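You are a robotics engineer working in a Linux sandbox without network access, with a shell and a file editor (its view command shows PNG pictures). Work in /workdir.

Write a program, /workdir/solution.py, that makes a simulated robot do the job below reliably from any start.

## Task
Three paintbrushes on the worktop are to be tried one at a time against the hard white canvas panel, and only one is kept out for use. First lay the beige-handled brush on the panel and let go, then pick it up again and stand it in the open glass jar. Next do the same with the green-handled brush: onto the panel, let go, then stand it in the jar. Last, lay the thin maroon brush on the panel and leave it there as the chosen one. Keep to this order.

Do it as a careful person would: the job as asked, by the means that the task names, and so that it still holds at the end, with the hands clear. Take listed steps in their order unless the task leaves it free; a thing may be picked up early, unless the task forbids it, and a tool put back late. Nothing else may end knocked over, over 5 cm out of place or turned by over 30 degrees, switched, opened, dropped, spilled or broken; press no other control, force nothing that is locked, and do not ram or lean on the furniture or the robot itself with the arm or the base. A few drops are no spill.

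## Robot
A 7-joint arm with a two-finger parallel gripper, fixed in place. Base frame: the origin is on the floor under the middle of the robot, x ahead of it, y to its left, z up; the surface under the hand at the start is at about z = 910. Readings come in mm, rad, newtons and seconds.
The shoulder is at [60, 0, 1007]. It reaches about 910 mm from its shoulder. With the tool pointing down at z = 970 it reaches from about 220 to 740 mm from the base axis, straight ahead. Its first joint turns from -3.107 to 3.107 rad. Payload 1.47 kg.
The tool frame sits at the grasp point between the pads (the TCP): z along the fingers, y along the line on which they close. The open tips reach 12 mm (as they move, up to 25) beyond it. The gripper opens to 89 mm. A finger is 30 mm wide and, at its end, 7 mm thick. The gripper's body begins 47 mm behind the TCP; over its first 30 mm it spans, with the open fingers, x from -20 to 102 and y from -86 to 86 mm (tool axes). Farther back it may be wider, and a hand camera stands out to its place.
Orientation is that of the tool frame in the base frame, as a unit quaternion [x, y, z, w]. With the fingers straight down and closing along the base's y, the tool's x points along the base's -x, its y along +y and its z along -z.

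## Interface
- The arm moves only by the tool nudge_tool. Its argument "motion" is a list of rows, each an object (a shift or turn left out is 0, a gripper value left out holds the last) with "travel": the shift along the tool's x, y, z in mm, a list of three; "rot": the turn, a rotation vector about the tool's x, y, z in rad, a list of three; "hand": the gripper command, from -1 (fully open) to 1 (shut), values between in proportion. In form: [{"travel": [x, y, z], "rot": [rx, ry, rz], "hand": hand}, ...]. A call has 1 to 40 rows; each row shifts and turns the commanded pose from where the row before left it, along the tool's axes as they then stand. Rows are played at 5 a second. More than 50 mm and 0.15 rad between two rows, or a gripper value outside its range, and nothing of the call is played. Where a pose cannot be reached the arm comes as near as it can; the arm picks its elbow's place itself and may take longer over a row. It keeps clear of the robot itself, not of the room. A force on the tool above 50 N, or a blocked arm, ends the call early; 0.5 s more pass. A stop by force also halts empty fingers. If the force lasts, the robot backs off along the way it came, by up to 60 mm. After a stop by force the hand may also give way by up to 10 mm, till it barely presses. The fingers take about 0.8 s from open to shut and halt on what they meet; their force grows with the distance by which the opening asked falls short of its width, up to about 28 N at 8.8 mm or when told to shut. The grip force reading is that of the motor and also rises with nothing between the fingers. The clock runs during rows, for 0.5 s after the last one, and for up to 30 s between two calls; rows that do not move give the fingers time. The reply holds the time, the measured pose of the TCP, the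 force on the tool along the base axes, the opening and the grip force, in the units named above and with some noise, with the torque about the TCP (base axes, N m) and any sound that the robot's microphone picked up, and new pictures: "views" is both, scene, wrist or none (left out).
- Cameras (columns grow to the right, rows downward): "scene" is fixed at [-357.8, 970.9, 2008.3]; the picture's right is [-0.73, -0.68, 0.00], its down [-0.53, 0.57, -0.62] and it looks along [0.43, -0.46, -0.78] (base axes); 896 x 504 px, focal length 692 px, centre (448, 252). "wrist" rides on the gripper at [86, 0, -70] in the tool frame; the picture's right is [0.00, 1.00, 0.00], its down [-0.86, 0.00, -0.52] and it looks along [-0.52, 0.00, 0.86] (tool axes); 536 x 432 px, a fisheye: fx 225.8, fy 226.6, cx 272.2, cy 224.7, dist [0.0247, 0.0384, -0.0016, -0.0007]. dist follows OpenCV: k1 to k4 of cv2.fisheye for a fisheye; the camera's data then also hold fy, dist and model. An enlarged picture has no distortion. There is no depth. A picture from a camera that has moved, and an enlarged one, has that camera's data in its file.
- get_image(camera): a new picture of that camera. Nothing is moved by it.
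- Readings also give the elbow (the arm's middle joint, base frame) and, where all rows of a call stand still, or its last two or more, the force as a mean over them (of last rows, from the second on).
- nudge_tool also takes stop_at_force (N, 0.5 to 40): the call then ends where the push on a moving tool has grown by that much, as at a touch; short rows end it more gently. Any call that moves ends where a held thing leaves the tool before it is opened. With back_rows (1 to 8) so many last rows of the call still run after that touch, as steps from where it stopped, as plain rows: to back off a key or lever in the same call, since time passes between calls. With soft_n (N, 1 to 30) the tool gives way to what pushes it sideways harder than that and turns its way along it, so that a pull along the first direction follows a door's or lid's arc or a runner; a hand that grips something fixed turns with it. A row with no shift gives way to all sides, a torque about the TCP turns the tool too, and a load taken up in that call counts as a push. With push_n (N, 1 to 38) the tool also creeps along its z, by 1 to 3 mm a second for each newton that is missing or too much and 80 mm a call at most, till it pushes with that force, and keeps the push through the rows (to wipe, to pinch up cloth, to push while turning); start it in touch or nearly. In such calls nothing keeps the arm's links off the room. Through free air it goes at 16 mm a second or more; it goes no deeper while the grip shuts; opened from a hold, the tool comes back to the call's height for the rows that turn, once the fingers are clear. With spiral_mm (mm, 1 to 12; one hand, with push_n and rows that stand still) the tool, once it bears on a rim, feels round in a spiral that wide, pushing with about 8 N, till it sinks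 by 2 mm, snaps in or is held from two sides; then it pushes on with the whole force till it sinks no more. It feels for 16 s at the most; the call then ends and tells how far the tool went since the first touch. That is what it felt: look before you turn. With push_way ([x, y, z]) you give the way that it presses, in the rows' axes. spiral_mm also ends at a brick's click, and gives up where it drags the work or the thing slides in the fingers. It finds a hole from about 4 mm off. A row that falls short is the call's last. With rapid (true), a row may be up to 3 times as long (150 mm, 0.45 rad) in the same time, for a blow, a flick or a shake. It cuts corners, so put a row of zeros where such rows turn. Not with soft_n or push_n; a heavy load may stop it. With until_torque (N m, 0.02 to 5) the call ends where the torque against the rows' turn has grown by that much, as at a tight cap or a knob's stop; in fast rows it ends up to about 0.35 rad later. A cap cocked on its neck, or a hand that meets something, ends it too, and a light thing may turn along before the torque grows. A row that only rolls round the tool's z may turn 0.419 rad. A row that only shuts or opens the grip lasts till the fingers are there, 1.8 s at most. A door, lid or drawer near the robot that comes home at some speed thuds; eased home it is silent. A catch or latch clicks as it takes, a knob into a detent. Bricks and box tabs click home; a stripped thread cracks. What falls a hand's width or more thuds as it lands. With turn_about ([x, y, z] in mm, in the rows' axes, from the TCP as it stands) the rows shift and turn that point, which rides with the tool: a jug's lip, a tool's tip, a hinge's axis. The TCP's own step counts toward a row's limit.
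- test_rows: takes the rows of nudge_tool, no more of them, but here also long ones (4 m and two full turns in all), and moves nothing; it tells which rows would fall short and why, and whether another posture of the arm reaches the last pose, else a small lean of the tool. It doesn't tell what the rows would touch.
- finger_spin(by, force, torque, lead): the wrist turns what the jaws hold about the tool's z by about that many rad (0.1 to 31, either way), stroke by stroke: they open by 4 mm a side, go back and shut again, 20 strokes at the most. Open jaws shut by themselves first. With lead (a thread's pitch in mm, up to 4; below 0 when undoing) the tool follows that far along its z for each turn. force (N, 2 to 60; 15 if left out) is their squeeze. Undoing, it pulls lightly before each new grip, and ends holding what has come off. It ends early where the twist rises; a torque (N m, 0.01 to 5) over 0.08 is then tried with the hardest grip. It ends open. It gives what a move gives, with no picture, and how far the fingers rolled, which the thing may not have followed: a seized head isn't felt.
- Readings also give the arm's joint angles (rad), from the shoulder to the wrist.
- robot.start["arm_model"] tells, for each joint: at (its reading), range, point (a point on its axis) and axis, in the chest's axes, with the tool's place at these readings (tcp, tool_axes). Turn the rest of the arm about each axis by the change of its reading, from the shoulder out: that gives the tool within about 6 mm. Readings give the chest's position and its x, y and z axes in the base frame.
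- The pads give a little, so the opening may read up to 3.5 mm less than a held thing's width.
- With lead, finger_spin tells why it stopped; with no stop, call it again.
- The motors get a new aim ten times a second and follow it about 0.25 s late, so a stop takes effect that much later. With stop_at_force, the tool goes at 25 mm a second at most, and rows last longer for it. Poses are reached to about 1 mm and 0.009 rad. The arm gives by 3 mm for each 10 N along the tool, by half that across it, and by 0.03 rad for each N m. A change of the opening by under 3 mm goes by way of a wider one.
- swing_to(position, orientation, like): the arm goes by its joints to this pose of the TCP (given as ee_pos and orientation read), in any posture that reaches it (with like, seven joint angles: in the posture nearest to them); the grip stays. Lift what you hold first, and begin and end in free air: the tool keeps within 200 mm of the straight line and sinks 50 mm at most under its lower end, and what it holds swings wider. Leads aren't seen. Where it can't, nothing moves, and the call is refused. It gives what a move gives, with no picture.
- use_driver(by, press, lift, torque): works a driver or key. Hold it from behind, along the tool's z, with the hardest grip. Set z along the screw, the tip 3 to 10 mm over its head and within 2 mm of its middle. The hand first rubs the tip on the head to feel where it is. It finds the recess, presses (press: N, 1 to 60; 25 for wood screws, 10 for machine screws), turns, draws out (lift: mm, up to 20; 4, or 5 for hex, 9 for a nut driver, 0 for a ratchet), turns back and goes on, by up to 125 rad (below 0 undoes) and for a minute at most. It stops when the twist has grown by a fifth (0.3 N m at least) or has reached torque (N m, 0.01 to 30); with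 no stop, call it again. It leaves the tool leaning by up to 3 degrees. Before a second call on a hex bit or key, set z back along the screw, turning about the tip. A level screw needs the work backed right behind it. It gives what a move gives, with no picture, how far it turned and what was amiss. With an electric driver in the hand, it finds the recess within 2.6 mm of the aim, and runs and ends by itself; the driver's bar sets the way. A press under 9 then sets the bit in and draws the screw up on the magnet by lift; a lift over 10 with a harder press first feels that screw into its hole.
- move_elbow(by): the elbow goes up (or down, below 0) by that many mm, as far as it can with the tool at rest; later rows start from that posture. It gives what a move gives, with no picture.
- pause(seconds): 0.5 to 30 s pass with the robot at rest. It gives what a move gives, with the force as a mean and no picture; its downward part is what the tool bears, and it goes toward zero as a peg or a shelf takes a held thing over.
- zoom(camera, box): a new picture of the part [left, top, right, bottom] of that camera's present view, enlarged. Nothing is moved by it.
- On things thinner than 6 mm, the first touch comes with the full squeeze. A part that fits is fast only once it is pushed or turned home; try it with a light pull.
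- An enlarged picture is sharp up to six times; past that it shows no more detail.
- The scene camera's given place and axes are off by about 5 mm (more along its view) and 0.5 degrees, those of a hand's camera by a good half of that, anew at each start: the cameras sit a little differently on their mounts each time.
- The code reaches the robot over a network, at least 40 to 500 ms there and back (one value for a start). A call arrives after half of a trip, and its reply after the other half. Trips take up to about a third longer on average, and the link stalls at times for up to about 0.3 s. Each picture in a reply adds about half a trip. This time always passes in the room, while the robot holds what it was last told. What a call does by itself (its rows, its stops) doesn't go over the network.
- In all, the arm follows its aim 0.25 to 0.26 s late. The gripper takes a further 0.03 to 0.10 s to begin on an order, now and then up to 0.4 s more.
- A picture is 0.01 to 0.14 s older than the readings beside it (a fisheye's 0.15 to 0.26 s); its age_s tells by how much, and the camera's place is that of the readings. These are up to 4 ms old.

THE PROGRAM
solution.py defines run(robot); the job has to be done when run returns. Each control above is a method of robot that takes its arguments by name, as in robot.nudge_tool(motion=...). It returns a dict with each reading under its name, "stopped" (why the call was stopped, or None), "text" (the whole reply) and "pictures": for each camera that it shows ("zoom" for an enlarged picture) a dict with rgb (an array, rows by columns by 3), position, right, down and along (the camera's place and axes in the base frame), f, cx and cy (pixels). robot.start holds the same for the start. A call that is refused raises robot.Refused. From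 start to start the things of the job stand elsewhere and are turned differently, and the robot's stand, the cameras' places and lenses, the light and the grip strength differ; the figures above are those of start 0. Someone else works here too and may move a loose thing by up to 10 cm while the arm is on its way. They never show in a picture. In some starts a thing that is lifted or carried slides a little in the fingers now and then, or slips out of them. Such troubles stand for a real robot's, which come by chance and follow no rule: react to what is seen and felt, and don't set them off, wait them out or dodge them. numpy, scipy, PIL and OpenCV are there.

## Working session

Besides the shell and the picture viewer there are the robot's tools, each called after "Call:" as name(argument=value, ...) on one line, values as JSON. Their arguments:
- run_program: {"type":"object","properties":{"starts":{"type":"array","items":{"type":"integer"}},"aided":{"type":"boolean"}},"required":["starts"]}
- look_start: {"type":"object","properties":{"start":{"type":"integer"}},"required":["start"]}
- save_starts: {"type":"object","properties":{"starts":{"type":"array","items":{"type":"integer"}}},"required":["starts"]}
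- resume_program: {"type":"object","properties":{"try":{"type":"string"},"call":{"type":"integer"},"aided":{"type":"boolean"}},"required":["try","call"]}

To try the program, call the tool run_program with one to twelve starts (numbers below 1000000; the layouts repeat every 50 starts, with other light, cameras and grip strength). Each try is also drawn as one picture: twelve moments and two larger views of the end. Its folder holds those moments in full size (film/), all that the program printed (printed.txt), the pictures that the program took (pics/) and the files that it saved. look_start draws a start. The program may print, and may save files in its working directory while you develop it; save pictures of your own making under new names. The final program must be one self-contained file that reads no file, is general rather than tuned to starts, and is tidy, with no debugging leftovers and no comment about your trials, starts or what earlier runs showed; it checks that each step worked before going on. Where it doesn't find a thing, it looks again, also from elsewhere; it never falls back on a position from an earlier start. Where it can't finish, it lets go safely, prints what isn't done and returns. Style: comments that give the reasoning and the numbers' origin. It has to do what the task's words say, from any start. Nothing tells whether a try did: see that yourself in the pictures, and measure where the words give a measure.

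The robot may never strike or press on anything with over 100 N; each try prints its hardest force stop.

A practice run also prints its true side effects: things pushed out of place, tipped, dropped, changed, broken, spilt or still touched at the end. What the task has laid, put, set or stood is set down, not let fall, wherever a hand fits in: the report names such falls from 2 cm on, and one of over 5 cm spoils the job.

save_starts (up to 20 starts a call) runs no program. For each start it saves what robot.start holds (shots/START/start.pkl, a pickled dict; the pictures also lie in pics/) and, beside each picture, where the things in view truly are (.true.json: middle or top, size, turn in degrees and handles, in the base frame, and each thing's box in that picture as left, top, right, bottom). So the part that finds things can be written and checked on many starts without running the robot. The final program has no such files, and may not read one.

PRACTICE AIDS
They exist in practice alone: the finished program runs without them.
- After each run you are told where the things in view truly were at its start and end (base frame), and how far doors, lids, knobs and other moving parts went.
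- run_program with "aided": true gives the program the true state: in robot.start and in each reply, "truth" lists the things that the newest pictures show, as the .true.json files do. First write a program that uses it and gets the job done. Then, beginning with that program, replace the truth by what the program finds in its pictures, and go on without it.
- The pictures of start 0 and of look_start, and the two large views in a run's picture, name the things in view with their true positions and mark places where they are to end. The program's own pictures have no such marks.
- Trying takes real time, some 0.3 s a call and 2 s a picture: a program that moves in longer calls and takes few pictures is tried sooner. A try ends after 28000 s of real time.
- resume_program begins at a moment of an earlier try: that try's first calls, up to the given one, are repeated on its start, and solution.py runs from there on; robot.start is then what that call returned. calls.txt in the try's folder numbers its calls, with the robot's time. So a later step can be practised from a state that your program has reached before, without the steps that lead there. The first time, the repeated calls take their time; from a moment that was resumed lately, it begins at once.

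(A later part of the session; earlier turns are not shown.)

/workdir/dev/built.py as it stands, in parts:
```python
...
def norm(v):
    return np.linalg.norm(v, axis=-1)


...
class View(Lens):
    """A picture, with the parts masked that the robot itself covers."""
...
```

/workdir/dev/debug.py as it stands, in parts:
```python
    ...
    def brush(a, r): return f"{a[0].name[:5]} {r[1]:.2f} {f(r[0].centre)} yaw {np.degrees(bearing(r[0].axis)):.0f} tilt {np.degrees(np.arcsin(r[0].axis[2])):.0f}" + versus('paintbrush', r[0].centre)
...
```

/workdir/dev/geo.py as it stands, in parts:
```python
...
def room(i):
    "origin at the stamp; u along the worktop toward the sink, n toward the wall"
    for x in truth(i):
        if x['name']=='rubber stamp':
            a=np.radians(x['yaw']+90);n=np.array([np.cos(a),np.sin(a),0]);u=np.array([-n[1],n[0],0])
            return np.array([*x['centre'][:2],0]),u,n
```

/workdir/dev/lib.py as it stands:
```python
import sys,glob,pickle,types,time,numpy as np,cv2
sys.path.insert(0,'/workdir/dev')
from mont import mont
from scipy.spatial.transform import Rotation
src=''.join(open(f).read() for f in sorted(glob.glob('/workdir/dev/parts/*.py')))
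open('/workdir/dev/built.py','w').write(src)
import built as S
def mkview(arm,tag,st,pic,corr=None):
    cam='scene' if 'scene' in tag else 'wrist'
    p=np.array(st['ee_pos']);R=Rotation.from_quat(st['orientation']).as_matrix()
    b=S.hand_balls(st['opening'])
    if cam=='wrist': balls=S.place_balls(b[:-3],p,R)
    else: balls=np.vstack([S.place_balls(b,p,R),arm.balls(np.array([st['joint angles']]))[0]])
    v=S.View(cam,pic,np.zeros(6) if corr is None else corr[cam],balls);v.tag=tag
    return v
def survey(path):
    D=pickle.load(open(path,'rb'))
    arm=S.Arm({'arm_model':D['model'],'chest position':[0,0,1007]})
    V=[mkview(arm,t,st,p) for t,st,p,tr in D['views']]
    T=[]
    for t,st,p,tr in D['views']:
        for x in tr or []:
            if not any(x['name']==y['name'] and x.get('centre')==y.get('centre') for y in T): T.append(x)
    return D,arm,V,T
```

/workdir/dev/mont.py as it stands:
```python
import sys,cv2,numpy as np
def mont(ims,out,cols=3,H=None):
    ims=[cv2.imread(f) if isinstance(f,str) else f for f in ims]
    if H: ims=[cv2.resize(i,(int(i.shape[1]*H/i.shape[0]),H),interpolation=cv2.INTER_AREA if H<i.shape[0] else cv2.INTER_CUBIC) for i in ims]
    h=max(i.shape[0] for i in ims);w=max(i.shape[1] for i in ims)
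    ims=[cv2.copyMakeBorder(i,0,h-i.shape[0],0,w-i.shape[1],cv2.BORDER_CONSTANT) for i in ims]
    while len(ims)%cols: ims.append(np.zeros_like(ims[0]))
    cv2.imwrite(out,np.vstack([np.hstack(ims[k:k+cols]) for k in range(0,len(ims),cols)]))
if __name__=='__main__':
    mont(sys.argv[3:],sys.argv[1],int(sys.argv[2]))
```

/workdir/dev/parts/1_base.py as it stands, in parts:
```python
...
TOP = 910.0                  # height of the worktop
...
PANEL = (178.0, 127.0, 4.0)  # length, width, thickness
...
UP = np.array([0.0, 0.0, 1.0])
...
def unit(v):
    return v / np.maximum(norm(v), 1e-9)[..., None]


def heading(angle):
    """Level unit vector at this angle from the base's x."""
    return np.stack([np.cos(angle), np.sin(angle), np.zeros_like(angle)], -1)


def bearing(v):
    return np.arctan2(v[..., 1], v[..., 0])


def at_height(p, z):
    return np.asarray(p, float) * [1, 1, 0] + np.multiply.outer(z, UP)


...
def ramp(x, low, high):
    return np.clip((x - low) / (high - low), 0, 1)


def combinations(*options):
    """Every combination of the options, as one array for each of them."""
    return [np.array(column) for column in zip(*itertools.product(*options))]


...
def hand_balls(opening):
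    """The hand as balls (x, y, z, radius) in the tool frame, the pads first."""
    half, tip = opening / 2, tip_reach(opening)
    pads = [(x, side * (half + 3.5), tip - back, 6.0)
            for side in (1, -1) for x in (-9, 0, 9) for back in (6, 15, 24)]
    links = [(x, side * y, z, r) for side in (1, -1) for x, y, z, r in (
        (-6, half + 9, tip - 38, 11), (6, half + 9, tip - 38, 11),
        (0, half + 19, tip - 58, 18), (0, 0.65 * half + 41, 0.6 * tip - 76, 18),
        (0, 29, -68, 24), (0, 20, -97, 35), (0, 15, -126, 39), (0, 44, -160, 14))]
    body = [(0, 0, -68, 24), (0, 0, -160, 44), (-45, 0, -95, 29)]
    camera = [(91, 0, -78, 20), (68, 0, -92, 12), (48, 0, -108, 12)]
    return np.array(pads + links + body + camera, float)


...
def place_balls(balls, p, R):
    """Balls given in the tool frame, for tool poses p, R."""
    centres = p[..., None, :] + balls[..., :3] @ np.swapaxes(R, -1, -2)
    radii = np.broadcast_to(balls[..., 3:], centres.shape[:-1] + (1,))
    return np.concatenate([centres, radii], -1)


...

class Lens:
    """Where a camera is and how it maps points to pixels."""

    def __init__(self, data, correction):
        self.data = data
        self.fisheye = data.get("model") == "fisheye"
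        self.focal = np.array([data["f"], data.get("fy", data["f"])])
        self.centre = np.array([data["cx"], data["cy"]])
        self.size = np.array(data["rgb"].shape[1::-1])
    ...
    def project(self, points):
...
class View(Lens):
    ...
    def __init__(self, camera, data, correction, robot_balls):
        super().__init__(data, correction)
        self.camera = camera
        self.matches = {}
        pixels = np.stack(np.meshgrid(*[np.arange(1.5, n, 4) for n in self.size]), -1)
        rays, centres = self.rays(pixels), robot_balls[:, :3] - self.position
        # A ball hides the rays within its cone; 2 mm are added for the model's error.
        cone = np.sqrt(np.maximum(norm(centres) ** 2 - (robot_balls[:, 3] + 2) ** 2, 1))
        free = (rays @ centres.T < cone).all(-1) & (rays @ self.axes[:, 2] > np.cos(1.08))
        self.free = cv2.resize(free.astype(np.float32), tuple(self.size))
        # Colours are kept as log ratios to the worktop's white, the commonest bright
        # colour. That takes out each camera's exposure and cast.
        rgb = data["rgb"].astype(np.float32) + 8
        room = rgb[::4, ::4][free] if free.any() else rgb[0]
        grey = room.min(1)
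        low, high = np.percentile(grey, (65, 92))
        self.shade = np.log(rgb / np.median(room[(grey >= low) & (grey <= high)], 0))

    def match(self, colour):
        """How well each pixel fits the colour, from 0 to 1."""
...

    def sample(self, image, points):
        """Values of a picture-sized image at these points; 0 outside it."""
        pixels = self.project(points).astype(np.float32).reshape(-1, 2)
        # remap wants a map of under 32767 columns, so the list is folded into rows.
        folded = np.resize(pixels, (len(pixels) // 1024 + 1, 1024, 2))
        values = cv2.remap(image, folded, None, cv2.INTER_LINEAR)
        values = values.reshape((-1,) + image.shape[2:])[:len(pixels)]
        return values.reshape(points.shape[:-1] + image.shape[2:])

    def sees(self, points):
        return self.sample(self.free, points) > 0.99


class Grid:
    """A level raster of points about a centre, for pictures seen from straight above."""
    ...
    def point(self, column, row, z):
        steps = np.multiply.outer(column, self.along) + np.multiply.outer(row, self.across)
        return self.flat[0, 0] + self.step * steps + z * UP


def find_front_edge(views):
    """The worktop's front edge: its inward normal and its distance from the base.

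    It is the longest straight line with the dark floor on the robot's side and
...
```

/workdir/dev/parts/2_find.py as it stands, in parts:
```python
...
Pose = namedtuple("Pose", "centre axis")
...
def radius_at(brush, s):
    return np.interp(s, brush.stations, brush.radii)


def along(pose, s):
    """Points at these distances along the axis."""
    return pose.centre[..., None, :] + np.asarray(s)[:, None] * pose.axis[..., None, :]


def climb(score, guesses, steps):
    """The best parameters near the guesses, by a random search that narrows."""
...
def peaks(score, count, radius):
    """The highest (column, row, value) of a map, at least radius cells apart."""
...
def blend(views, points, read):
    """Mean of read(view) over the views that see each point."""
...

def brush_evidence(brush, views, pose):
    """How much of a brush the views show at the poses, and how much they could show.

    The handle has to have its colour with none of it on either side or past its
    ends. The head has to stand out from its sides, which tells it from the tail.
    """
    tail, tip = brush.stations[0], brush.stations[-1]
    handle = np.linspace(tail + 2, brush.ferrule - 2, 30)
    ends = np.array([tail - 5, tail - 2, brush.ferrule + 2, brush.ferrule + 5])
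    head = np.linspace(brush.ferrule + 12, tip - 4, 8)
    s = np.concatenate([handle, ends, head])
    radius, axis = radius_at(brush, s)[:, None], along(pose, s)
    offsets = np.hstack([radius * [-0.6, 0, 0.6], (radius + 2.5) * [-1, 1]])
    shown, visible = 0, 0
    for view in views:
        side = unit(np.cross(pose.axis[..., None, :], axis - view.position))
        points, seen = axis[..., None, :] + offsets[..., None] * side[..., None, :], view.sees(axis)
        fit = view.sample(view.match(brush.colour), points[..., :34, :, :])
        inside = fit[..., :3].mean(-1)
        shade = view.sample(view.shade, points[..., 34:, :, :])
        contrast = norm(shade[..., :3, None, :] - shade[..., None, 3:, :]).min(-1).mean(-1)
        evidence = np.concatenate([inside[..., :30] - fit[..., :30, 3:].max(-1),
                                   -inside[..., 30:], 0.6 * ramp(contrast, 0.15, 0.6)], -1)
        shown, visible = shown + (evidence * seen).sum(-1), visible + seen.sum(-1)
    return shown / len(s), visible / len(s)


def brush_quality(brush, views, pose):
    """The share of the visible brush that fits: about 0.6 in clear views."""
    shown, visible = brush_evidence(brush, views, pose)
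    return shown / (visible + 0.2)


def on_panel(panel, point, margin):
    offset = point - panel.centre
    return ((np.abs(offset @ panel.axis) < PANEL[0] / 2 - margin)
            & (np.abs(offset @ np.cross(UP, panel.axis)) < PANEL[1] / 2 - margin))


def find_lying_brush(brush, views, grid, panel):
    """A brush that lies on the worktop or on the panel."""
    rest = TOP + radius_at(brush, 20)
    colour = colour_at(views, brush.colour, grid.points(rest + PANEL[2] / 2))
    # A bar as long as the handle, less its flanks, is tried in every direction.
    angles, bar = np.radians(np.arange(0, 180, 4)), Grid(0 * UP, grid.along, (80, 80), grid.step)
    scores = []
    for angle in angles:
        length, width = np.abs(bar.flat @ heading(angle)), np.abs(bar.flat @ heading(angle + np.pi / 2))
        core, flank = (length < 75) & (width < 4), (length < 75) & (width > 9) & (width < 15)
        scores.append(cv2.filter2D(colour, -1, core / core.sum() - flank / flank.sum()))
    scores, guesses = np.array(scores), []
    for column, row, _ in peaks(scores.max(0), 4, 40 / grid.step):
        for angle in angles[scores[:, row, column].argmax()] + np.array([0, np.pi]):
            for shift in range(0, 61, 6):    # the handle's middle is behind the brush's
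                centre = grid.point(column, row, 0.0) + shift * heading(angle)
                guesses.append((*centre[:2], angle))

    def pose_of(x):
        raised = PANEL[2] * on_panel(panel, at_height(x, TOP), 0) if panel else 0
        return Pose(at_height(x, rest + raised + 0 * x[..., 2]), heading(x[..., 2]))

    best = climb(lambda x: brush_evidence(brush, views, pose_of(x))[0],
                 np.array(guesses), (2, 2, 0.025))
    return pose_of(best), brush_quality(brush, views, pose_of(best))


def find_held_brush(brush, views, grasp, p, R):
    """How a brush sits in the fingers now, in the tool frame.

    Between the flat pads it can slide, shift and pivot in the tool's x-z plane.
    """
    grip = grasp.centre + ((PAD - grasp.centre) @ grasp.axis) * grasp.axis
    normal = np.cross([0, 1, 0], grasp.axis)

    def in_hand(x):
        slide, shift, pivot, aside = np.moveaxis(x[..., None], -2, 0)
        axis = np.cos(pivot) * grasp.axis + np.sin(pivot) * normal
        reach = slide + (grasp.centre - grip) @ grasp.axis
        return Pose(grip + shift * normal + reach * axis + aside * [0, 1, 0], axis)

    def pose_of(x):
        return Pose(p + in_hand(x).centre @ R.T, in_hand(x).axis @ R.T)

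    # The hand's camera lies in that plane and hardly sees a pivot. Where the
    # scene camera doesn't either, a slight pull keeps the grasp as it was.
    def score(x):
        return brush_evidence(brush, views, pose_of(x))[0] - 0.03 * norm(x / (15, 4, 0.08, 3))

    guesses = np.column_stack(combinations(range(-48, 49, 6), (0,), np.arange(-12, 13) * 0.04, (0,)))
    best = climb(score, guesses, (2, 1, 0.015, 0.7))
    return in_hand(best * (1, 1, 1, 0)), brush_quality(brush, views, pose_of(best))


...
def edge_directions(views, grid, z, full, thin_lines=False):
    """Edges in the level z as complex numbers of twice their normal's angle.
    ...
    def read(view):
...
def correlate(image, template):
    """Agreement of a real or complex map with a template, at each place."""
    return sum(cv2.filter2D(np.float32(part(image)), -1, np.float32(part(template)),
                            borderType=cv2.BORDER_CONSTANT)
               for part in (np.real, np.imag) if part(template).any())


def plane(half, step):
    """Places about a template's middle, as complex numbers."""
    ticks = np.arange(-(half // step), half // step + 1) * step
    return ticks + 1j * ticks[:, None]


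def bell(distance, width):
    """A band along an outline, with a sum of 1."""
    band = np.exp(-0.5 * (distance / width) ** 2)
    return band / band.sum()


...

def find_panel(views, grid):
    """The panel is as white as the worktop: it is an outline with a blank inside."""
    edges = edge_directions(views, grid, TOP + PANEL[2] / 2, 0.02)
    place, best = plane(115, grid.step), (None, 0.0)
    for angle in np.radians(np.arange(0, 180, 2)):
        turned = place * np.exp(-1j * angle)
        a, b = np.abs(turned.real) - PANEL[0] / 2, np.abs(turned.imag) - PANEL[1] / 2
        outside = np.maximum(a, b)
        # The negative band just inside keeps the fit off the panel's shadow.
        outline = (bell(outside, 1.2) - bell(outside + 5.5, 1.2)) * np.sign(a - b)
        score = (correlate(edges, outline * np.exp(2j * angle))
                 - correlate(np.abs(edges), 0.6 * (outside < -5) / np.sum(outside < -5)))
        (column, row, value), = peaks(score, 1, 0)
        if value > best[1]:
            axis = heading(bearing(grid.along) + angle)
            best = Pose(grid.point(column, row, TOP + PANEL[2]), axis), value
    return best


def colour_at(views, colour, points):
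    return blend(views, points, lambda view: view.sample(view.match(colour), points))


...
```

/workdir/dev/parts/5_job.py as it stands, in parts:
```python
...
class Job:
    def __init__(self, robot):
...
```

Call:
run_program(starts=[1,2,4,6,7,10], aided=true)

```text
start 1: the program ran to its end; ended at 222 s after 197 calls; force stops 0; side effects: spare brush is still touched; picture: runs/008_start1/film.png
truly, at the start (base frame, mm): flat paintbrush middle [140.0, 390.0, 917.0], turned 161.0 degrees; small canvas panel middle [375.0, 291.0, 912.0], turned -135.0 degrees; brush jar top [238.0, 727.0, 914.0], turned -155.0 degrees; flat paintbrush middle [276.0, 501.0, 917.0], turned 158.0 degrees; short maroon paintbrush middle [509.0, 414.0, 914.0], turned -76.0 degrees; water mister trigger middle [458.0, 671.0, 1090.0], turned to -0.0 degrees (shut 0.0, open 20.0); water mister middle [441.0, 646.0, 1022.0], turned -125.0 degrees; rubber stamp middle [497.0, 108.0, 949.0], turned -45.0 degrees; mixing cup middle [558.0, 551.0, 936.0], turned 135.0 degrees
truly, at the end (base frame, mm): flat paintbrush middle [237.0, 749.0, 1023.0], turned 93.0 degrees; small canvas panel middle [375.0, 291.0, 912.0], turned -135.0 degrees; flat paintbrush middle [69.0, 284.0, 1012.0], turned -172.0 degrees; short maroon paintbrush middle [509.0, 414.0, 914.0], turned -76.0 degrees
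truly, parts that move: water mister trigger turns from 0 (shut) to 20 (open) degrees: -0 at the start, -0 to -0 on the way, -0 at the end; tap spout turns from 0 (shut) to 60 (open) degrees: 0 at the start, 0 to 0 on the way, 0 at the end; green paint pump head slides from 0 (shut) to 20 (open) mm: -0 at the start, -0 to -0 on the way, -0 at the end; top sink unit drawer slides from 0 (shut) to 475 (open) mm: 0 at the start, 0 to 0 on the way, 0 at the end; second sink unit drawer slides from 0 (shut) to 475 (open) mm: 0 at the start, 0 to 0 on the way, 0 at the end; tap lever turns from 0 (shut) to 40 (open) degrees: -0 at the start, -0 to -0 on the way, -0 at the end
222 Not done: the panel doesn't stay in place

start 2: the program ran to its end; ended at 193 s after 138 calls; force stops 0; side effects: spare brush is still touched; picture: runs/008_start2/film.png
truly, at the start (base frame, mm): flat paintbrush middle [43.0, 462.0, 917.0], turned 139.0 degrees; small canvas panel middle [320.0, 304.0, 912.0], turned 109.0 degrees; brush jar top [161.0, 709.0, 914.0], turned 6.0 degrees; flat paintbrush middle [107.0, 580.0, 917.0], turned 163.0 degrees; short maroon paintbrush middle [425.0, 464.0, 914.0], turned 143.0 degrees; green paint pump head middle [616.0, 412.0, 1095.0], slid to -0.0 (shut 0.0, open 20.0); rubber stamp middle [462.0, 144.0, 949.0], turned -45.0 degrees; ink pad middle [550.0, 239.0, 918.0], turned -45.0 degrees; green paint pump middle [631.0, 427.0, 988.0], turned -45.0 degrees; mixing cup middle [468.0, 590.0, 936.0], turned 135.0 degrees; water mister middle [405.0, 681.0, 1022.0], turned -125.0 degrees; water mister trigger middle [423.0, 706.0, 1090.0], turned to -0.0 degrees (shut 0.0, open 20.0); mixing cup middle [579.0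, 552.0, 936.0], turned 135.0 degrees
truly, at the end (base frame, mm): flat paintbrush middle [160.0, 741.0, 1177.0], turned 98.0 degrees; small canvas panel middle [319.0, 303.0, 912.0], turned 110.0 degrees; flat paintbrush middle [107.0, 580.0, 917.0], turned 163.0 degrees; glass jar middle [161.0, 709.0, 961.0], turned 6.0 degrees; water mister trigger middle [423.0, 706.0, 1090.0], turned to -0.0 degrees (shut 0.0, open 20.0); water mister middle [405.0, 681.0, 1022.0], turned -125.0 degrees; lid middle [318.0, 813.0, 917.0], turned 135.0 degrees; tap spout middle [39.0, 1093.0, 1182.0], turned to 0.0 degrees (shut 0.0, open 60.0); dark blue paint bottle middle [489.0, 659.0, 1476.0], turned -61.0 degrees; tap lever middle [136.0, 1105.0, 982.0], turned to -0.0 degrees (shut 0.0, open 40.0)
truly, parts that move: green paint pump head slides from 0 (shut) to 20 (open) mm: -0 at the start, -0 to -0 on the way, -0 at the end; water mister trigger turns from 0 (shut) to 20 (open) degrees: -0 at the start, -0 to -0 on the way, -0 at the end; tap spout turns from 0 (shut) to 60 (open) degrees: 0 at the start, 0 to 0 on the way, 0 at the end; tap lever turns from 0 (shut) to 40 (open) degrees: -0 at the start, -0 to -0 on the way, -0 at the end
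193 Not done: the hand fell short of its aim (None)

start 4: the program ran to its end; ended at 224 s after 201 calls; force stops 0; side effects: none; picture: runs/008_start4/film.png
truly, at the start (base frame, mm): flat paintbrush middle [323.0, 339.0, 917.0], turned 83.0 degrees; small canvas panel middle [382.0, 40.0, 912.0], turned -70.0 degrees; flat paintbrush middle [440.0, 368.0, 917.0], turned 90.0 degrees; short maroon paintbrush middle [608.0, 30.0, 914.0], turned 15.0 degrees; glass jar middle [554.0, 143.0, 961.0], turned -56.0 degrees; green paint pump head middle [677.0, -87.0, 1095.0], slid to -0.0 (shut 0.0, open 20.0); rubber stamp middle [378.0, -175.0, 949.0], turned -90.0 degrees; water mister trigger middle [748.0, 251.0, 1090.0], turned to -0.0 degrees (shut 0.0, open 20.0); ink pad middle [508.0, -170.0, 918.0], turned -90.0 degrees; water mister middle [718.0, 245.0, 1022.0], turned -170.0 degrees; mixing cup middle [698.0, 143.0, 936.0], turned 90.0 degrees; green paint pump middle [698.0, -87.0, 988.0], turned -90.0 degrees
truly, at the end (base frame, mm): flat paintbrush middle [557.0, 165.0, 1023.0], turned 76.0 degrees; small canvas panel middle [381.0, 40.0, 912.0], turned -70.0 degrees; flat paintbrush middle [366.0, 23.0, 921.0], turned 56.0 degrees; short maroon paintbrush middle [608.0, 30.0, 914.0], turned 15.0 degrees; glass jar middle [554.0, 143.0, 961.0], turned -56.0 degrees; rubber stamp middle [378.0, -175.0, 949.0], turned -90.0 degrees; ink pad middle [508.0, -170.0, 918.0], turned -90.0 degrees; top sink unit drawer middle [525.0, 67.0, 787.0], slid to 0.0 (shut 0.0, open 475.0); green paint pump head middle [677.0, -87.0, 1095.0], slid to -0.0 (shut 0.0, open 20.0); green paint pump middle [698.0, -87.0, 988.0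], turned -90.0 degrees; mixing cup middle [698.0, 143.0, 936.0], turned 90.0 degrees; mixing cup middle [750.0, 38.0, 936.0], turned 90.0 degrees; water mister middle [718.0, 245.0, 1022.0], turned -170.0 degrees; second sink unit drawer middle [525.0, 67.0, 641.0], slid to 0.0 (shut 0.0, open 475.0); water mister trigger middle [748.0, 251.0, 1090.0], turned to -0.0 degrees (shut 0.0, open 20.0)
truly, parts that move: green paint pump head slides from 0 (shut) to 20 (open) mm: -0 at the start, -0 to -0 on the way, -0 at the end; water mister trigger turns from 0 (shut) to 20 (open) degrees: -0 at the start, -0 to -0 on the way, -0 at the end; top sink unit drawer slides from 0 (shut) to 475 (open) mm: 0 at the start, 0 to 0 on the way, 0 at the end; second sink unit drawer slides from 0 (shut) to 475 (open) mm: 0 at the start, 0 to 0 on the way, 0 at the end
224 Not done: the green brush doesn't lie well on the panel

start 6: the program ran to its end; ended at 110 s after 89 calls; force stops 0; side effects: spare brush is still touched; picture: runs/008_start6/film.png
truly, at the start (base frame, mm): flat paintbrush middle [217.0, 483.0, 917.0], turned 50.0 degrees; small canvas panel middle [321.0, 355.0, 912.0], turned 100.0 degrees; brush jar top [272.0, 713.0, 914.0], turned -14.0 degrees; flat paintbrush middle [155.0, 648.0, 917.0], turned 116.0 degrees; short maroon paintbrush middle [404.0, 503.0, 914.0], turned 135.0 degrees; rubber stamp middle [462.0, 214.0, 949.0], turned -45.0 degrees; ink pad middle [550.0, 310.0, 918.0], turned -45.0 degrees
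truly, at the end (base frame, mm): flat paintbrush middle [313.0, 361.0, 1013.0], turned -25.0 degrees; small canvas panel middle [321.0, 355.0, 912.0], turned 100.0 degrees; brush jar top [272.0, 713.0, 914.0], turned -14.0 degrees; flat paintbrush middle [155.0, 648.0, 917.0], turned 116.0 degrees; short maroon paintbrush middle [404.0, 503.0, 914.0], turned 135.0 degrees; rubber stamp middle [462.0, 214.0, 949.0], turned -45.0 degrees; ink pad middle [550.0, 310.0, 918.0], turned -45.0 degrees; mixing cup middle [477.0, 611.0, 936.0], turned 135.0 degrees; green paint pump head middle [624.0, 433.0, 1095.0], slid to -0.0 (shut 0.0, open 20.0); green paint pump middle [639.0, 448.0, 988.0], turned -45.0 degrees; glass jar middle [272.0, 713.0, 961.0], turned -14.0 degrees; mixing cup middle [588.0, 573.0, 936.0], turned 135.0 degrees; water mister middle [405.0, 752.0, 1022.0], turned -125.0 degrees; water mister trigger middle [423.0, 777.0, 1090.0], turned to -0.0 degrees (shut 0.0, open 20.0)
truly, parts that move: green paint pump head slides from 0 (shut) to 20 (open) mm: -0 at the start, -0 to -0 on the way, -0 at the end; water mister trigger turns from 0 (shut) to 20 (open) degrees: -0 at the start, -0 to -0 on the way, -0 at the end; top sink unit drawer slides from 0 (shut) to 475 (open) mm: 0 at the start, 0 to 0 on the way, 0 at the end; second sink unit drawer slides from 0 (shut) to 475 (open) mm: 0 at the start, 0 to 0 on the way, 0 at the end
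110 Not done: the panel doesn't stay in place

start 7: the program ran to its end; ended at 180 s after 132 calls; force stops 0; side effects: spare brush is still touched; picture: runs/008_start7/film.png
truly, at the start (base frame, mm): flat paintbrush middle [58.0, 444.0, 917.0], turned 176.0 degrees; small canvas panel middle [322.0, 298.0, 912.0], turned -81.0 degrees; brush jar top [459.0, 739.0, 914.0], turned -140.0 degrees; flat paintbrush middle [187.0, 569.0, 917.0], turned 135.0 degrees; short maroon paintbrush middle [459.0, 466.0, 914.0], turned 91.0 degrees
truly, at the end (base frame, mm): flat paintbrush middle [481.0, 656.0, 1189.0], turned 102.0 degrees; small canvas panel middle [322.0, 298.0, 912.0], turned -81.0 degrees; brush jar top [459.0, 739.0, 914.0], turned -140.0 degrees; flat paintbrush middle [187.0, 569.0, 917.0], turned 135.0 degrees; short maroon paintbrush middle [459.0, 466.0, 914.0], turned 91.0 degrees; water mister trigger middle [387.0, 671.0, 1090.0], turned to -0.0 degrees (shut 0.0, open 20.0); water mister middle [370.0, 646.0, 1022.0], turned -125.0 degrees; glass jar middle [459.0, 739.0, 961.0], turned -140.0 degrees; mixing cup middle [529.0, 593.0, 936.0], turned 135.0 degrees; green paint pump head middle [677.0, 415.0, 1095.0], slid to -0.0 (shut 0.0, open 20.0); mixing cup middle [640.0, 555.0, 936.0], turned 135.0 degrees; green paint pump middle [692.0, 430.0, 988.0], turned -45.0 degrees; lid middle [283.0, 778.0, 917.0], turned 135.0 degrees
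truly, parts that move: water mister trigger turns from 0 (shut) to 20 (open) degrees: -0 at the start, -0 to -0 on the way, -0 at the end; green paint pump head slides from 0 (shut) to 20 (open) mm: -0 at the start, -0 to -0 on the way, -0 at the end; top sink unit drawer slides from 0 (shut) to 475 (open) mm: 0 at the start, 0 to 0 on the way, 0 at the end
180 Not done: felt no surface

start 10: the program ran to its end; ended at 86 s after 70 calls; force stops 0; side effects: spare brush is still touched; picture: runs/008_start10/film.png
truly, at the start (base frame, mm): flat paintbrush middle [82.0, 554.0, 917.0], turned 135.0 degrees; small canvas panel middle [340.0, 424.0, 912.0], turned -110.0 degrees; brush jar top [151.0, 580.0, 914.0], turned 36.0 degrees; flat paintbrush middle [137.0, 744.0, 917.0], turned 47.0 degrees; short maroon paintbrush middle [443.0, 602.0, 914.0], turned 133.0 degrees; rubber stamp middle [497.0, 179.0, 949.0], turned -45.0 degrees; green paint pump head middle [635.0, 464.0, 1095.0], slid to -0.0 (shut 0.0, open 20.0); ink pad middle [585.0, 274.0, 918.0], turned -45.0 degrees; green paint pump middle [650.0, 479.0, 988.0], turned -45.0 degrees; mixing cup middle [487.0, 641.0, 936.0], turned 135.0 degrees; glass jar middle [151.0, 580.0, 961.0], turned 36.0 degrees; mixing cup middle [598.0, 604.0, 936.0], turned 135.0 degrees
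truly, at the end (base frame, mm): flat paintbrush middle [278.0, 202.0, 1022.0], turned 100.0 degrees; small canvas panel middle [340.0, 424.0, 912.0], turned -110.0 degrees; brush jar top [151.0, 580.0, 914.0], turned 36.0 degrees; flat paintbrush middle [137.0, 744.0, 917.0], turned 47.0 degrees; short maroon paintbrush middle [443.0, 602.0, 914.0], turned 133.0 degrees; rubber stamp middle [497.0, 179.0, 949.0], turned -45.0 degrees; ink pad middle [585.0, 274.0, 918.0], turned -45.0 degrees; glass jar middle [151.0, 580.0, 961.0], turned 36.0 degrees; green paint pump head middle [635.0, 464.0, 1095.0], slid to -0.0 (shut 0.0, open 20.0); green paint pump middle [650.0, 479.0, 988.0], turned -45.0 degrees
truly, parts that move: green paint pump head slides from 0 (shut) to 20 (open) mm: -0 at the start, -0 to -0 on the way, -0 at the end; water mister trigger turns from 0 (shut) to 20 (open) degrees: -0 at the start, -0 to -0 on the way, -0 at the end
86 Not done: the panel isn't in sight
```

```bash
cd /workdir/runs; for s in 1 2 4 6 7 10; do echo "== $s"; tail -13 008_start$s/log.txt | cut -c1-150; done; grep -h REFUSED 008*/log.txt
```

```text
== 1
 201.0   panel 0.25 [377 291 914] yaw 45 err [2 -0 2] yaw -135 tilt 0
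 206.8   swing [376 296 1032] [-0.2 -0.3 0.9 2.0 0.2 1.3 1.9]  
 207.9   look18
 207.9   held_brush green 0.63 station 20 (slid 2) pivot -1.6 yaw 99 tilt 2 err [-0 4 -2] yaw 100 tilt 2
 207.9   panel 0.18 [375 288 914] yaw 45 err [-0 -3 2] yaw -135 tilt 0
 211.8   look19
 211.8   held_brush green 0.68 station 25 (slid -5) pivot -0.5 yaw 99 tilt 1 err [1 -2 -1] yaw 100 tilt 2
 211.8   panel 0.15 [54 282 914] yaw -227 err [-321 -9 2] yaw -135 tilt 0
 217.8   swing [45 281 1030] [0.7 -0.9 0.6 2.4 0.5 1.5 1.0]  
 218.9   look20
 218.9   held_brush green 0.65 station 22 (slid 3) pivot -0.8 yaw -173 tilt 1 err [-2 -0 -2] yaw -172 tilt 2
 218.9   panel 0.18 [74 480 914] yaw 45 err [-301 189 2] yaw -135 tilt 0
 222.3 PRINT Not done: the panel doesn't stay in place
== 2
 163.5   look11
 163.5   lying_brush beige 0.75 [332 314 921] yaw 55 tilt 0 err [0 -1 -0] yaw 55 tilt 9
 173.3   nudge [348.0 335.3 942.2] F [0.4 -0.4 1.1] open 32.1 0.0 stopped in row 11: TOUCH
 178.4   nudge [347.6 335.1 943.5] F [0.6 -0.2 -0.2] open 13.7 27.8 
 182.8   look12
 182.8   held_brush beige 0.72 station 13 (slid 1) pivot -0.6 yaw 55 tilt 1 err [0 -0 0] yaw 55 tilt 11
 182.8 STAND
 185.9   swing [291 548 1134] [1.5 0.7 -0.9 0.6 0.6 1.9 2.7] dq 0.08 
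 187.6   swing [162 724 1204] [1.6 0.7 -0.7 0.6 0.8 1.3 2.7] dq 0.08 
 188.9   look13
 188.9   held_brush beige 0.54 station 65 (slid -51) pivot -14.1 yaw -83 tilt 86 err [-0 3 -50] yaw 98 tilt 79
 188.9   jar 0.47 [163 706 910] err [2 -3 0] yaw 6 tilt 0
 193.1 PRINT Not done: the hand fell short of its aim (None)
== 4
 203.6   swing [379 40 1030] [0.6 -0.6 -0.4 2.4 -0.2 1.3 2.5]  
 204.6   look18
 204.6   held_brush green 0.60 station 11 (slid 6) pivot 1.1 yaw 55 tilt -1 err [5 6 -3] yaw 56 tilt 2
 204.6   panel 0.23 [380 39 914] yaw -250 err [-1 -1 2] yaw -70 tilt 0
 208.8   look19
 208.8   held_brush green 0.62 station 16 (slid -5) pivot -1.1 yaw 55 tilt 1 err [2 2 -1] yaw 56 tilt 2
 208.8   panel 0.17 [380 37 914] yaw -250 err [-0 -3 2] yaw -70 tilt 0
 217.6   nudge [378.0 37.5 939.4] F [0.1 -0.3 0.1] open 14.3 22.8 stopped in row 13: TOUCH
 219.6   nudge [377.6 37.6 939.4] F [0.6 0.0 0.4] open 32.6 0.1 
 223.5   look20
 223.5   panel 0.16 [342 182 914] yaw 0 err [-39 142 2] yaw -70 tilt 0
 223.5   lying_brush green 0.65 [367 23 917] yaw 56 tilt 0 err [1 0 -4] yaw 56 tilt 9
 223.5 PRINT Not done: the green brush doesn't lie well on the panel
== 6
  91.7   swing [216 194 1028] [0.0 -1.0 0.5 2.5 0.5 1.6 2.6]  
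  92.8   look05
  92.8   held_brush beige 0.57 station -0 (slid -3) pivot 0.7 yaw -126 tilt 1 err [2 3 -0] yaw -126 tilt 2
  92.8   panel 0.16 [130 311 914] yaw 45 err [-191 -44 2] yaw 100 tilt 0
  97.9   swing [127 327 1030] [0.4 -0.7 0.7 2.3 0.5 1.4 2.3]  
  99.0   look06
  99.0   held_brush beige 0.60 station -1 (slid 1) pivot -1.1 yaw -81 tilt -1 err [-1 3 -1] yaw -81 tilt 3
  99.0   panel 0.20 [325 355 914] yaw -259 err [4 -0 2] yaw 100 tilt 0
 104.7   swing [309 363 1032] [0.0 -0.2 0.9 2.0 0.2 1.3 1.3]  
 105.8   look07
 105.8   held_brush beige 0.53 station -3 (slid 2) pivot 0.5 yaw -25 tilt 0 err [-1 0 1] yaw -25 tilt 2
 105.8   panel 0.13 [572 280 914] yaw -137 err [251 -75 2] yaw 100 tilt 0
 109.5 PRINT Not done: the panel doesn't stay in place
== 7
 141.2   look09
 141.2   held_brush beige 0.74 station 40 (slid -4) pivot -0.0 yaw 153 tilt 0 err [3 -2 -3] yaw 153 tilt 8
 141.2 STAND
 147.2   swing [409 340 1141] [-0.4 0.2 1.3 1.5 -0.2 1.6 1.7] dq 0.07 
 148.6   swing [463 388 1189] [-0.8 0.7 1.8 1.7 -0.2 1.1 2.0]  
 149.7   swing [503 443 1224] [-0.6 0.8 1.7 1.6 -0.0 0.8 2.1] dq 0.08 
 150.9   swing [529 500 1247] [-0.3 1.0 1.6 1.4 0.0 0.7 2.4]  
 152.1   swing [540 563 1255] [-0.1 0.9 1.4 1.2 0.2 0.6 2.4] dq 0.07 
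 153.4   swing [488 646 1206] [0.4 0.9 1.0 0.9 0.4 0.9 1.9]  
 154.5   look10
 154.5   held_brush beige 0.75 station 69 (slid -29) pivot -6.7 yaw -73 tilt 65 err [-6 20 -26] yaw -73 tilt 108
 154.5   jar 0.32 [460 738 910] err [1 -1 0] yaw -140 tilt 0
 179.6 PRINT Not done: felt no surface
== 10
  75.7   look03
  75.7   held_brush beige 0.51 station 58 (slid -20) pivot 7.1 yaw 135 tilt 7 err [15 -16 -7] yaw 135 tilt 3
  75.7 LAY
  77.5   swing [114 493 1100] [1.3 0.2 0.1 1.3 0.1 1.7 -0.9]  
  78.8   swing [319 456 1030] [1.1 0.2 -0.0 1.6 -0.1 1.4 -1.1]  
  79.9   look04
  79.9   held_brush beige 0.54 station 88 (slid -32) pivot 14.6 yaw 126 tilt 15 err [28 -41 -24] yaw 126 tilt 8
  79.9   panel 0.21 [283 164 914] yaw 45 err [-57 -260 2] yaw -110 tilt 0
  84.8   swing [271 241 1026] [1.0 -0.3 0.0 2.2 -0.2 1.6 -0.7]  
  85.8   look05
  85.8   held_brush beige 0.40 station 50 (slid 30) pivot -23.5 yaw 99 tilt -24 err [1 -11 11] yaw 100 tilt 22
  85.8   panel 0.10 [344 422 914] yaw 71 err [4 -2 2] yaw -110 tilt 0
  85.8 PRINT Not done: the panel isn't in sight
```

```bash
cd /workdir/dev; cat > looks.py <<'E'
from lib import *
def load(f):
    L=pickle.load(open(f,'rb'));V=[]
    for cam,data,free in L['views']:
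        v=S.View.__new__(S.View)
        S.View.__init__(v,cam,data,L['corr'][cam],np.array([[0,0,-9e3,1.]]))
        h,w=data['rgb'].shape[:2]
        v.free=np.unpackbits(free)[:h*w].reshape(h,w).astype(np.float32)
        rgb=data['rgb'].astype(np.float32)+8;room=rgb[::4,::4][v.free[::4,::4]>0];g=room.min(1);lo,hi=np.percentile(g,(65,92))
        v.shade=np.log(rgb/np.median(room[(g>=lo)&(g<=hi)],0))
        V.append(v)
    L['V']=V
    return L
def newest(L,word):
    """truth entries of the newest pictures, by name"""
    out=[]
    for x in L['truth'] or []:
        if word in x['name'] and 'centre' in x and not any(S.norm(np.array(x['centre'])-y['centre'])<3 for y in out): out.append(x)
    return out
def show(files,out='m.png',H=330,cols=3):
    ims=[]
    for f in files:
        L=load(f if f.startswith('/') else f'/workdir/runs/{f}.pkl')
        for v in L['V']:
            im=v.data['rgb'][...,::-1].copy();c,_=cv2.findContours(np.uint8(v.free),cv2.RETR_LIST,cv2.CHAIN_APPROX_NONE);cv2.drawContours(im,c,-1,(255,255,0),1);ims.append(im)
    mont(ims,out,cols,H)
if __name__=='__main__': show(sys.argv[1:])
E
python looks.py 008_start1/look19 008_start2/look13 008_start10/look04 008_start7/look10
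```

```text
(no output)
```

View /workdir/dev/m.png

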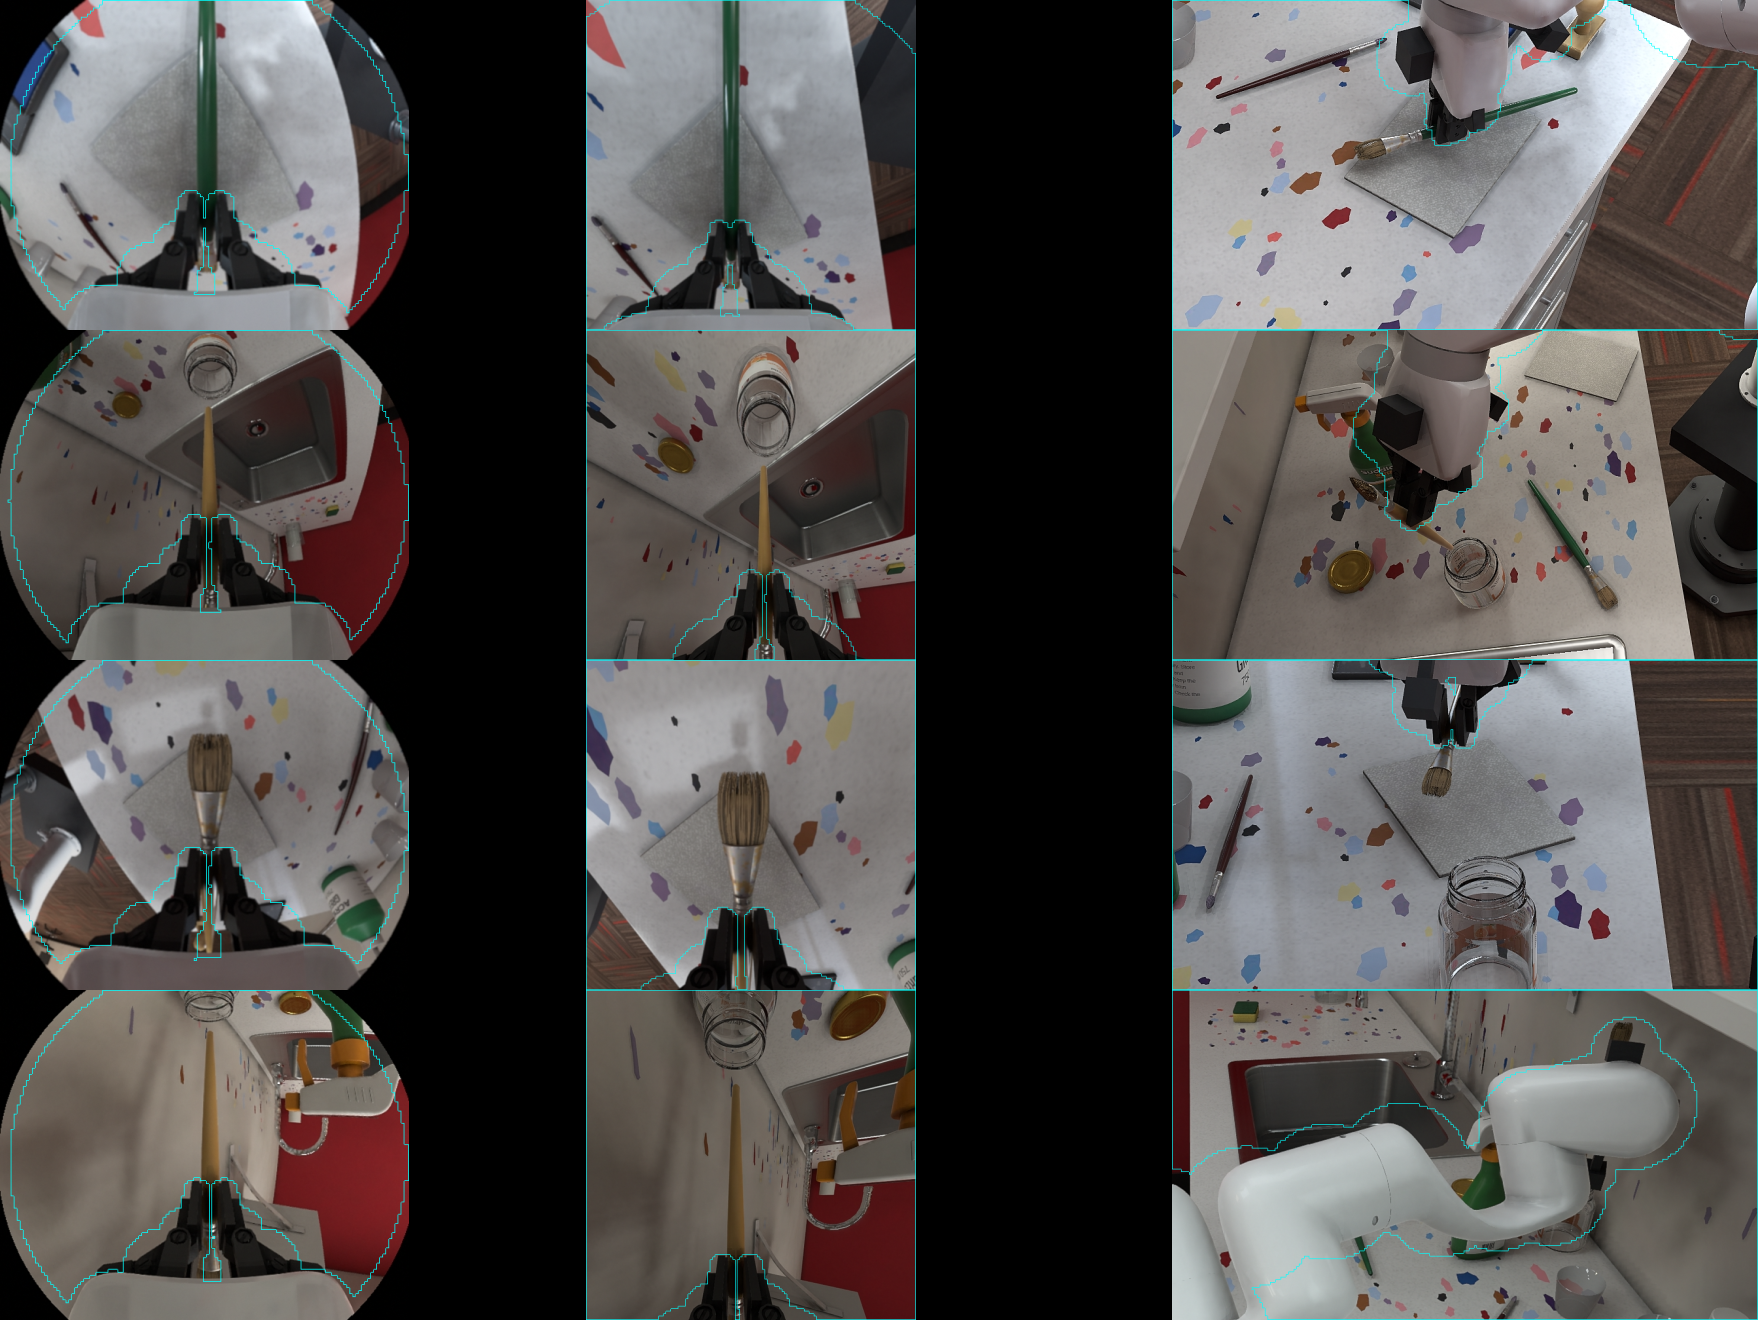

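```bash
cd /workdir/dev; python - <<'E'
s=open('parts/1_base.py').read()
s=s.replace("pads = [(x, side * (half + 3.5), tip - back, 6.0)","pads = [(x, side * (half + 5.5), tip - back, 5.5)")
s=s.replace("(-6, half + 9, tip - 38, 11), (6, half + 9, tip - 38, 11),","(-6, half + 11, tip - 38, 11), (6, half + 11, tip - 38, 11),")
s=s.replace("np.arange(1.5, n, 4) for n in self.size","np.arange(0.5, n, 2) for n in self.size")
s=s.replace("room = rgb[::4, ::4][free] if free.any() else rgb[0]","room = rgb[::2, ::2][free] if free.any() else rgb[0]")
i=s.index('    def sample(self, image, points):');j=s.index('    def sees')
s=s[:i]+'''    def sample(self, image, points):
        return interpolate(image, self.project(points))

'''+s[j:]
s=s.replace('''class Lens:''','''def interpolate(image, pixels):
    """An image's values at these pixels; 0 outside it."""
    flat = pixels.astype(np.float32).reshape(-1, 2)
    # remap wants a map of under 32767 columns, so the list is folded into rows.
    folded = np.resize(flat, (len(flat) // 1024 + 1, 1024, 2))
    values = cv2.remap(np.asarray(image, np.float32), folded, None, cv2.INTER_LINEAR)
    values = values.reshape((-1,) + image.shape[2:])[:len(flat)]
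    return values.reshape(pixels.shape[:-1] + image.shape[2:])


class Lens:''')
s=s.replace('''        return self.flat[0, 0] + self.step * steps + z * UP
''','''        return self.flat[0, 0] + self.step * steps + z * UP

    def sample(self, image, points):
        axes = np.column_stack([self.along, self.across]) / self.step
        return interpolate(image, (points - self.flat[0, 0]) @ axes)
''')
open('parts/1_base.py','w').write(s)

s=open('parts/2_find.py').read()
i=s.index('def brush_evidence');j=s.index('def on_panel')
s=s[:i]+'''def brush_evidence(brush, views, pose):
    """A score for placing a brush at the poses, and the share of its handle that fits.

    The handle has to have its colour, with none of it on either side. The head
    has to stand out from its sides, which tells it from the tail. The steps at
    the tail, the ferrule and the bristles' tip fix the place along the axis.
    """
    tail, tip = brush.stations[0], brush.stations[-1]
    inward = np.array([5, 1.5, -1.5, -5])
    parts = [np.linspace(tail + 4, brush.ferrule - 4, 24), tail + inward, brush.ferrule - inward,
             np.linspace(brush.ferrule + 12, tip - 8, 6), tip - 1 - inward]
    s, cuts = np.concatenate(parts), np.cumsum([len(part) for part in parts])
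    radius, axis = radius_at(brush, s)[:, None], along(pose, s)
    offsets = np.hstack([radius * [-0.6, 0, 0.6], (radius + 2.5) * [-1, 1]])
    score = shown = visible = 0
    for view in views:
        side = unit(np.cross(pose.axis[..., None, :], axis - view.position))
        points = axis[..., None, :] + offsets[..., None] * side[..., None, :]
        colour = view.sample(view.match(brush.colour), points[..., :cuts[2], :, :])
        shade = view.sample(view.shade, points[..., cuts[2]:, :, :])
        contrast = norm(shade[..., :3, None, :] - shade[..., None, 3:, :]).min(-1).mean(-1)
        fit = np.concatenate([colour[..., :3].mean(-1) - colour[..., 3:].max(-1),
                              ramp(contrast, 0.15, 0.6)], -1)
        fits, seen = np.split(fit, cuts[:-1], -1), np.split(view.sees(axis), cuts[:-1], -1)
        # Means rather than sums, or a pose would gain by sliding into view.
        for k, weight in ((0, 1.0), (3, 0.25)):
            score = score + weight * (fits[k] * seen[k]).sum(-1) / (seen[k].sum(-1) + 1)
        for k, weight in ((1, 0.35), (2, 0.35), (4, 0.2)):
            step = fits[k] @ [0.5, 0.5, -0.5, -0.5]
            score = score + weight * (step - 0.25) * seen[k].all(-1)
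        shown, visible = shown + (fits[0] * seen[0]).sum(-1), visible + seen[0].sum(-1)
    return score, shown / (visible + 4)


'''+s[j:]
s=s.replace("brush_quality(brush, views, pose_of(best))","brush_evidence(brush, views, pose_of(best))[1]")
s=s.replace("for shift in range(0, 61, 6):","for shift in range(-6, 70, 3):")
s=s.replace("- 0.03 * norm(x / (15, 4, 0.08, 3))","- 0.05 * norm(x / (15, 3, 0.08, 3))")
s=s.replace("combinations(range(-48, 49, 6), (0,), np.arange(-12, 13) * 0.04, (0,))","combinations(range(-48, 49, 3), (0,), np.arange(-15, 16) * 0.025, (0,))")
i=s.index('def find_panel');j=s.index('def colour_at')
s=s[:i]+'''def find_panel(views, grid, guess=None):
    """The panel is as white as the worktop: it is four faint edges around a blank."""
    points = grid.points(TOP + PANEL[2] / 2)
    edges = edge_directions(views, grid, TOP + PANEL[2] / 2, 0.015)
    seen = blend(views, points, lambda view: 1.0)
    dark = blend(views, points, lambda view: ramp(view.sample(view.shade.min(2), points), -0.6, -0.9))
    clutter = 0.4 * np.abs(edges) + dark
    # The best place for each turn of the outline is a first guess.
    place, guesses = plane(115, grid.step), [(*guess.centre[:2], bearing(guess.axis))] if guess else []
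    for angle in np.radians(np.arange(0, 180, 3)):
        turned = place * np.exp(-1j * angle)
        a, b = np.abs(turned.real) - PANEL[0] / 2, np.abs(turned.imag) - PANEL[1] / 2
        outside = np.maximum(a, b)
        outline = (bell(outside, 1.5) - bell(outside + 6, 1.5)) * np.sign(a - b) * np.exp(2j * angle)
        fit = correlate(edges, outline) - correlate(clutter, (outside < -5) / np.sum(outside < -5))
        guesses += [(*grid.point(column, row, 0.0)[:2], bearing(grid.along) + angle)
                    for column, row, _ in peaks(fit, 3, 20)]
    # Points on the four sides and inside, as complex numbers along and across the panel.
    normals, t = 1j ** np.arange(4)[:, None], np.linspace(-0.95, 0.95, 24)
    sides = normals * (np.array([PANEL[:2], PANEL[1::-1]] * 2) / 2 @ [np.ones(24), 1j * t])
    inside = (80 * t[::2] + 55j * t[::2, None]).ravel()

    def score(x):
        turn = np.exp(1j * x[:, 2, None, None])

        def at(image, local):
            spot = x[:, 0, None, None] + 1j * x[:, 1, None, None] + turn * local
            return grid.sample(image, np.stack([spot.real, spot.imag, 0 * spot.real], -1))

        def edge(local):
            expected = (turn * normals * np.exp(-1j * bearing(grid.along))) ** 2
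            return at(edges.real, local) * expected.real + at(edges.imag, local) * expected.imag

        # No such edge may run just inside, which keeps the fit off the panel's shadow.
        fit = (edge(sides) - np.maximum(edge(sides - 4.5 * normals), 0)).mean(-1)
        # The roots make four faint sides worth more than two bold ones.
        fit = np.sqrt(np.maximum(fit + 0.02, 0) / (at(seen, sides).mean(-1) + 0.2)).mean(-1) ** 2
        return fit - 0.5 * at(clutter, inside).mean((1, 2))

    best = climb(score, np.array(guesses), (1.5, 1.5, 0.015))
    return Pose(at_height(best, TOP + PANEL[2]), heading(best[2])), score(best[None])[0]


'''+s[j:]
open('parts/2_find.py','w').write(s)
E
sed -i 's/room=rgb\[::4,::4\]\[v.free\[::4,::4\]>0\]/room=rgb[::2,::2][v.free[::2,::2]>0]/' looks.py
python - <<'E'
s=open('/workdir/dev/looks.py').read()
s=s.replace("        rgb=data","""        if L['kind']=='look' and cam=='wrist': v.free=S.View(cam,data,L['corr'][cam],S.place_balls(S.hand_balls(L['opening'])[:-3],L['p'],L['R'])).free
        rgb=data""")
open('/workdir/dev/looks.py','w').write(s)
E
cat > t21.py <<'E'
from looks import *
rows=[]
for d in sorted(glob.glob(sys.argv[1])):
    out=d.split('/')[-1]+': '
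    for f in sorted(glob.glob(d+'/look*.pkl')):
        tag=f[-10:-4];txt=open(d+'/log.txt' if glob.glob(d+'/log.txt') else d+'/printed.txt').read()
        seg=txt.split(tag)[1].split('look')[0]
        if ' panel ' not in seg: continue
        L=load(f);x=newest(L,'canvas')[0];c=np.array(x['centre'])
        if S.norm((L['p']-c)[:2])>100 and L['kind']=='look': continue
        u=np.cross(S.UP,L['n'])
        g=S.Grid(c+[20,-30,0],u,(230,230),1.5) if L['kind']=='look' else S.Grid(L['n']*(L['e']+290),u,(640,330),1.5)
        P,sc=S.find_panel(L['V'],g);e=S.norm((P.centre-c)[:2])
        # best rival: the same search with the panel's place out of the grid
        g2=S.Grid(c+u*(250 if c@u<60 else -250),u,(200,230),1.5);sc2=S.find_panel(L['V'],g2)[1]
        out+='%.2f/%.2f(%.0f) '%(sc,sc2,e)
    print(out,flush=True)
E
time python t21.py '/workdir/runs/00[78]_*'
```

```text
007_start0: 0.32/0.16(2) 0.24/0.18(2) 0.25/0.19(3) 0.24/0.19(2) 0.23/0.19(2) 0.24/0.19(3) 0.24/0.18(2) 0.31/0.20(2) 0.32/0.19(2) 0.33/0.18(3) 
008_start1: 0.33/0.14(3) 0.24/0.18(1) 0.24/0.20(1) 0.24/0.19(1) 0.23/0.17(3) 0.24/0.19(238) 0.15/0.16(201) 0.20/0.19(276) 
008_start10: 0.32/0.09(5) 0.20/0.19(3) 
008_start2: 0.45/0.09(3) 0.29/0.20(3) 0.32/0.19(3) 0.27/0.21(4) 
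008_start4: 0.41/0.11(2) 0.30/0.17(2) 0.29/0.20(2) 0.24/0.17(2) 0.24/0.18(3) 0.24/0.17(3) 0.24/0.19(1) 
008_start6: 0.34/0.20(2) 0.21/0.29(301) 0.21/0.29(302) 
008_start7: 0.36/0.12(4) 0.25/0.19(267) 0.24/0.21(241) 0.27/0.19(3) 
real	1m45.456s
user	1m44.866s
sys	0m0.978s
```

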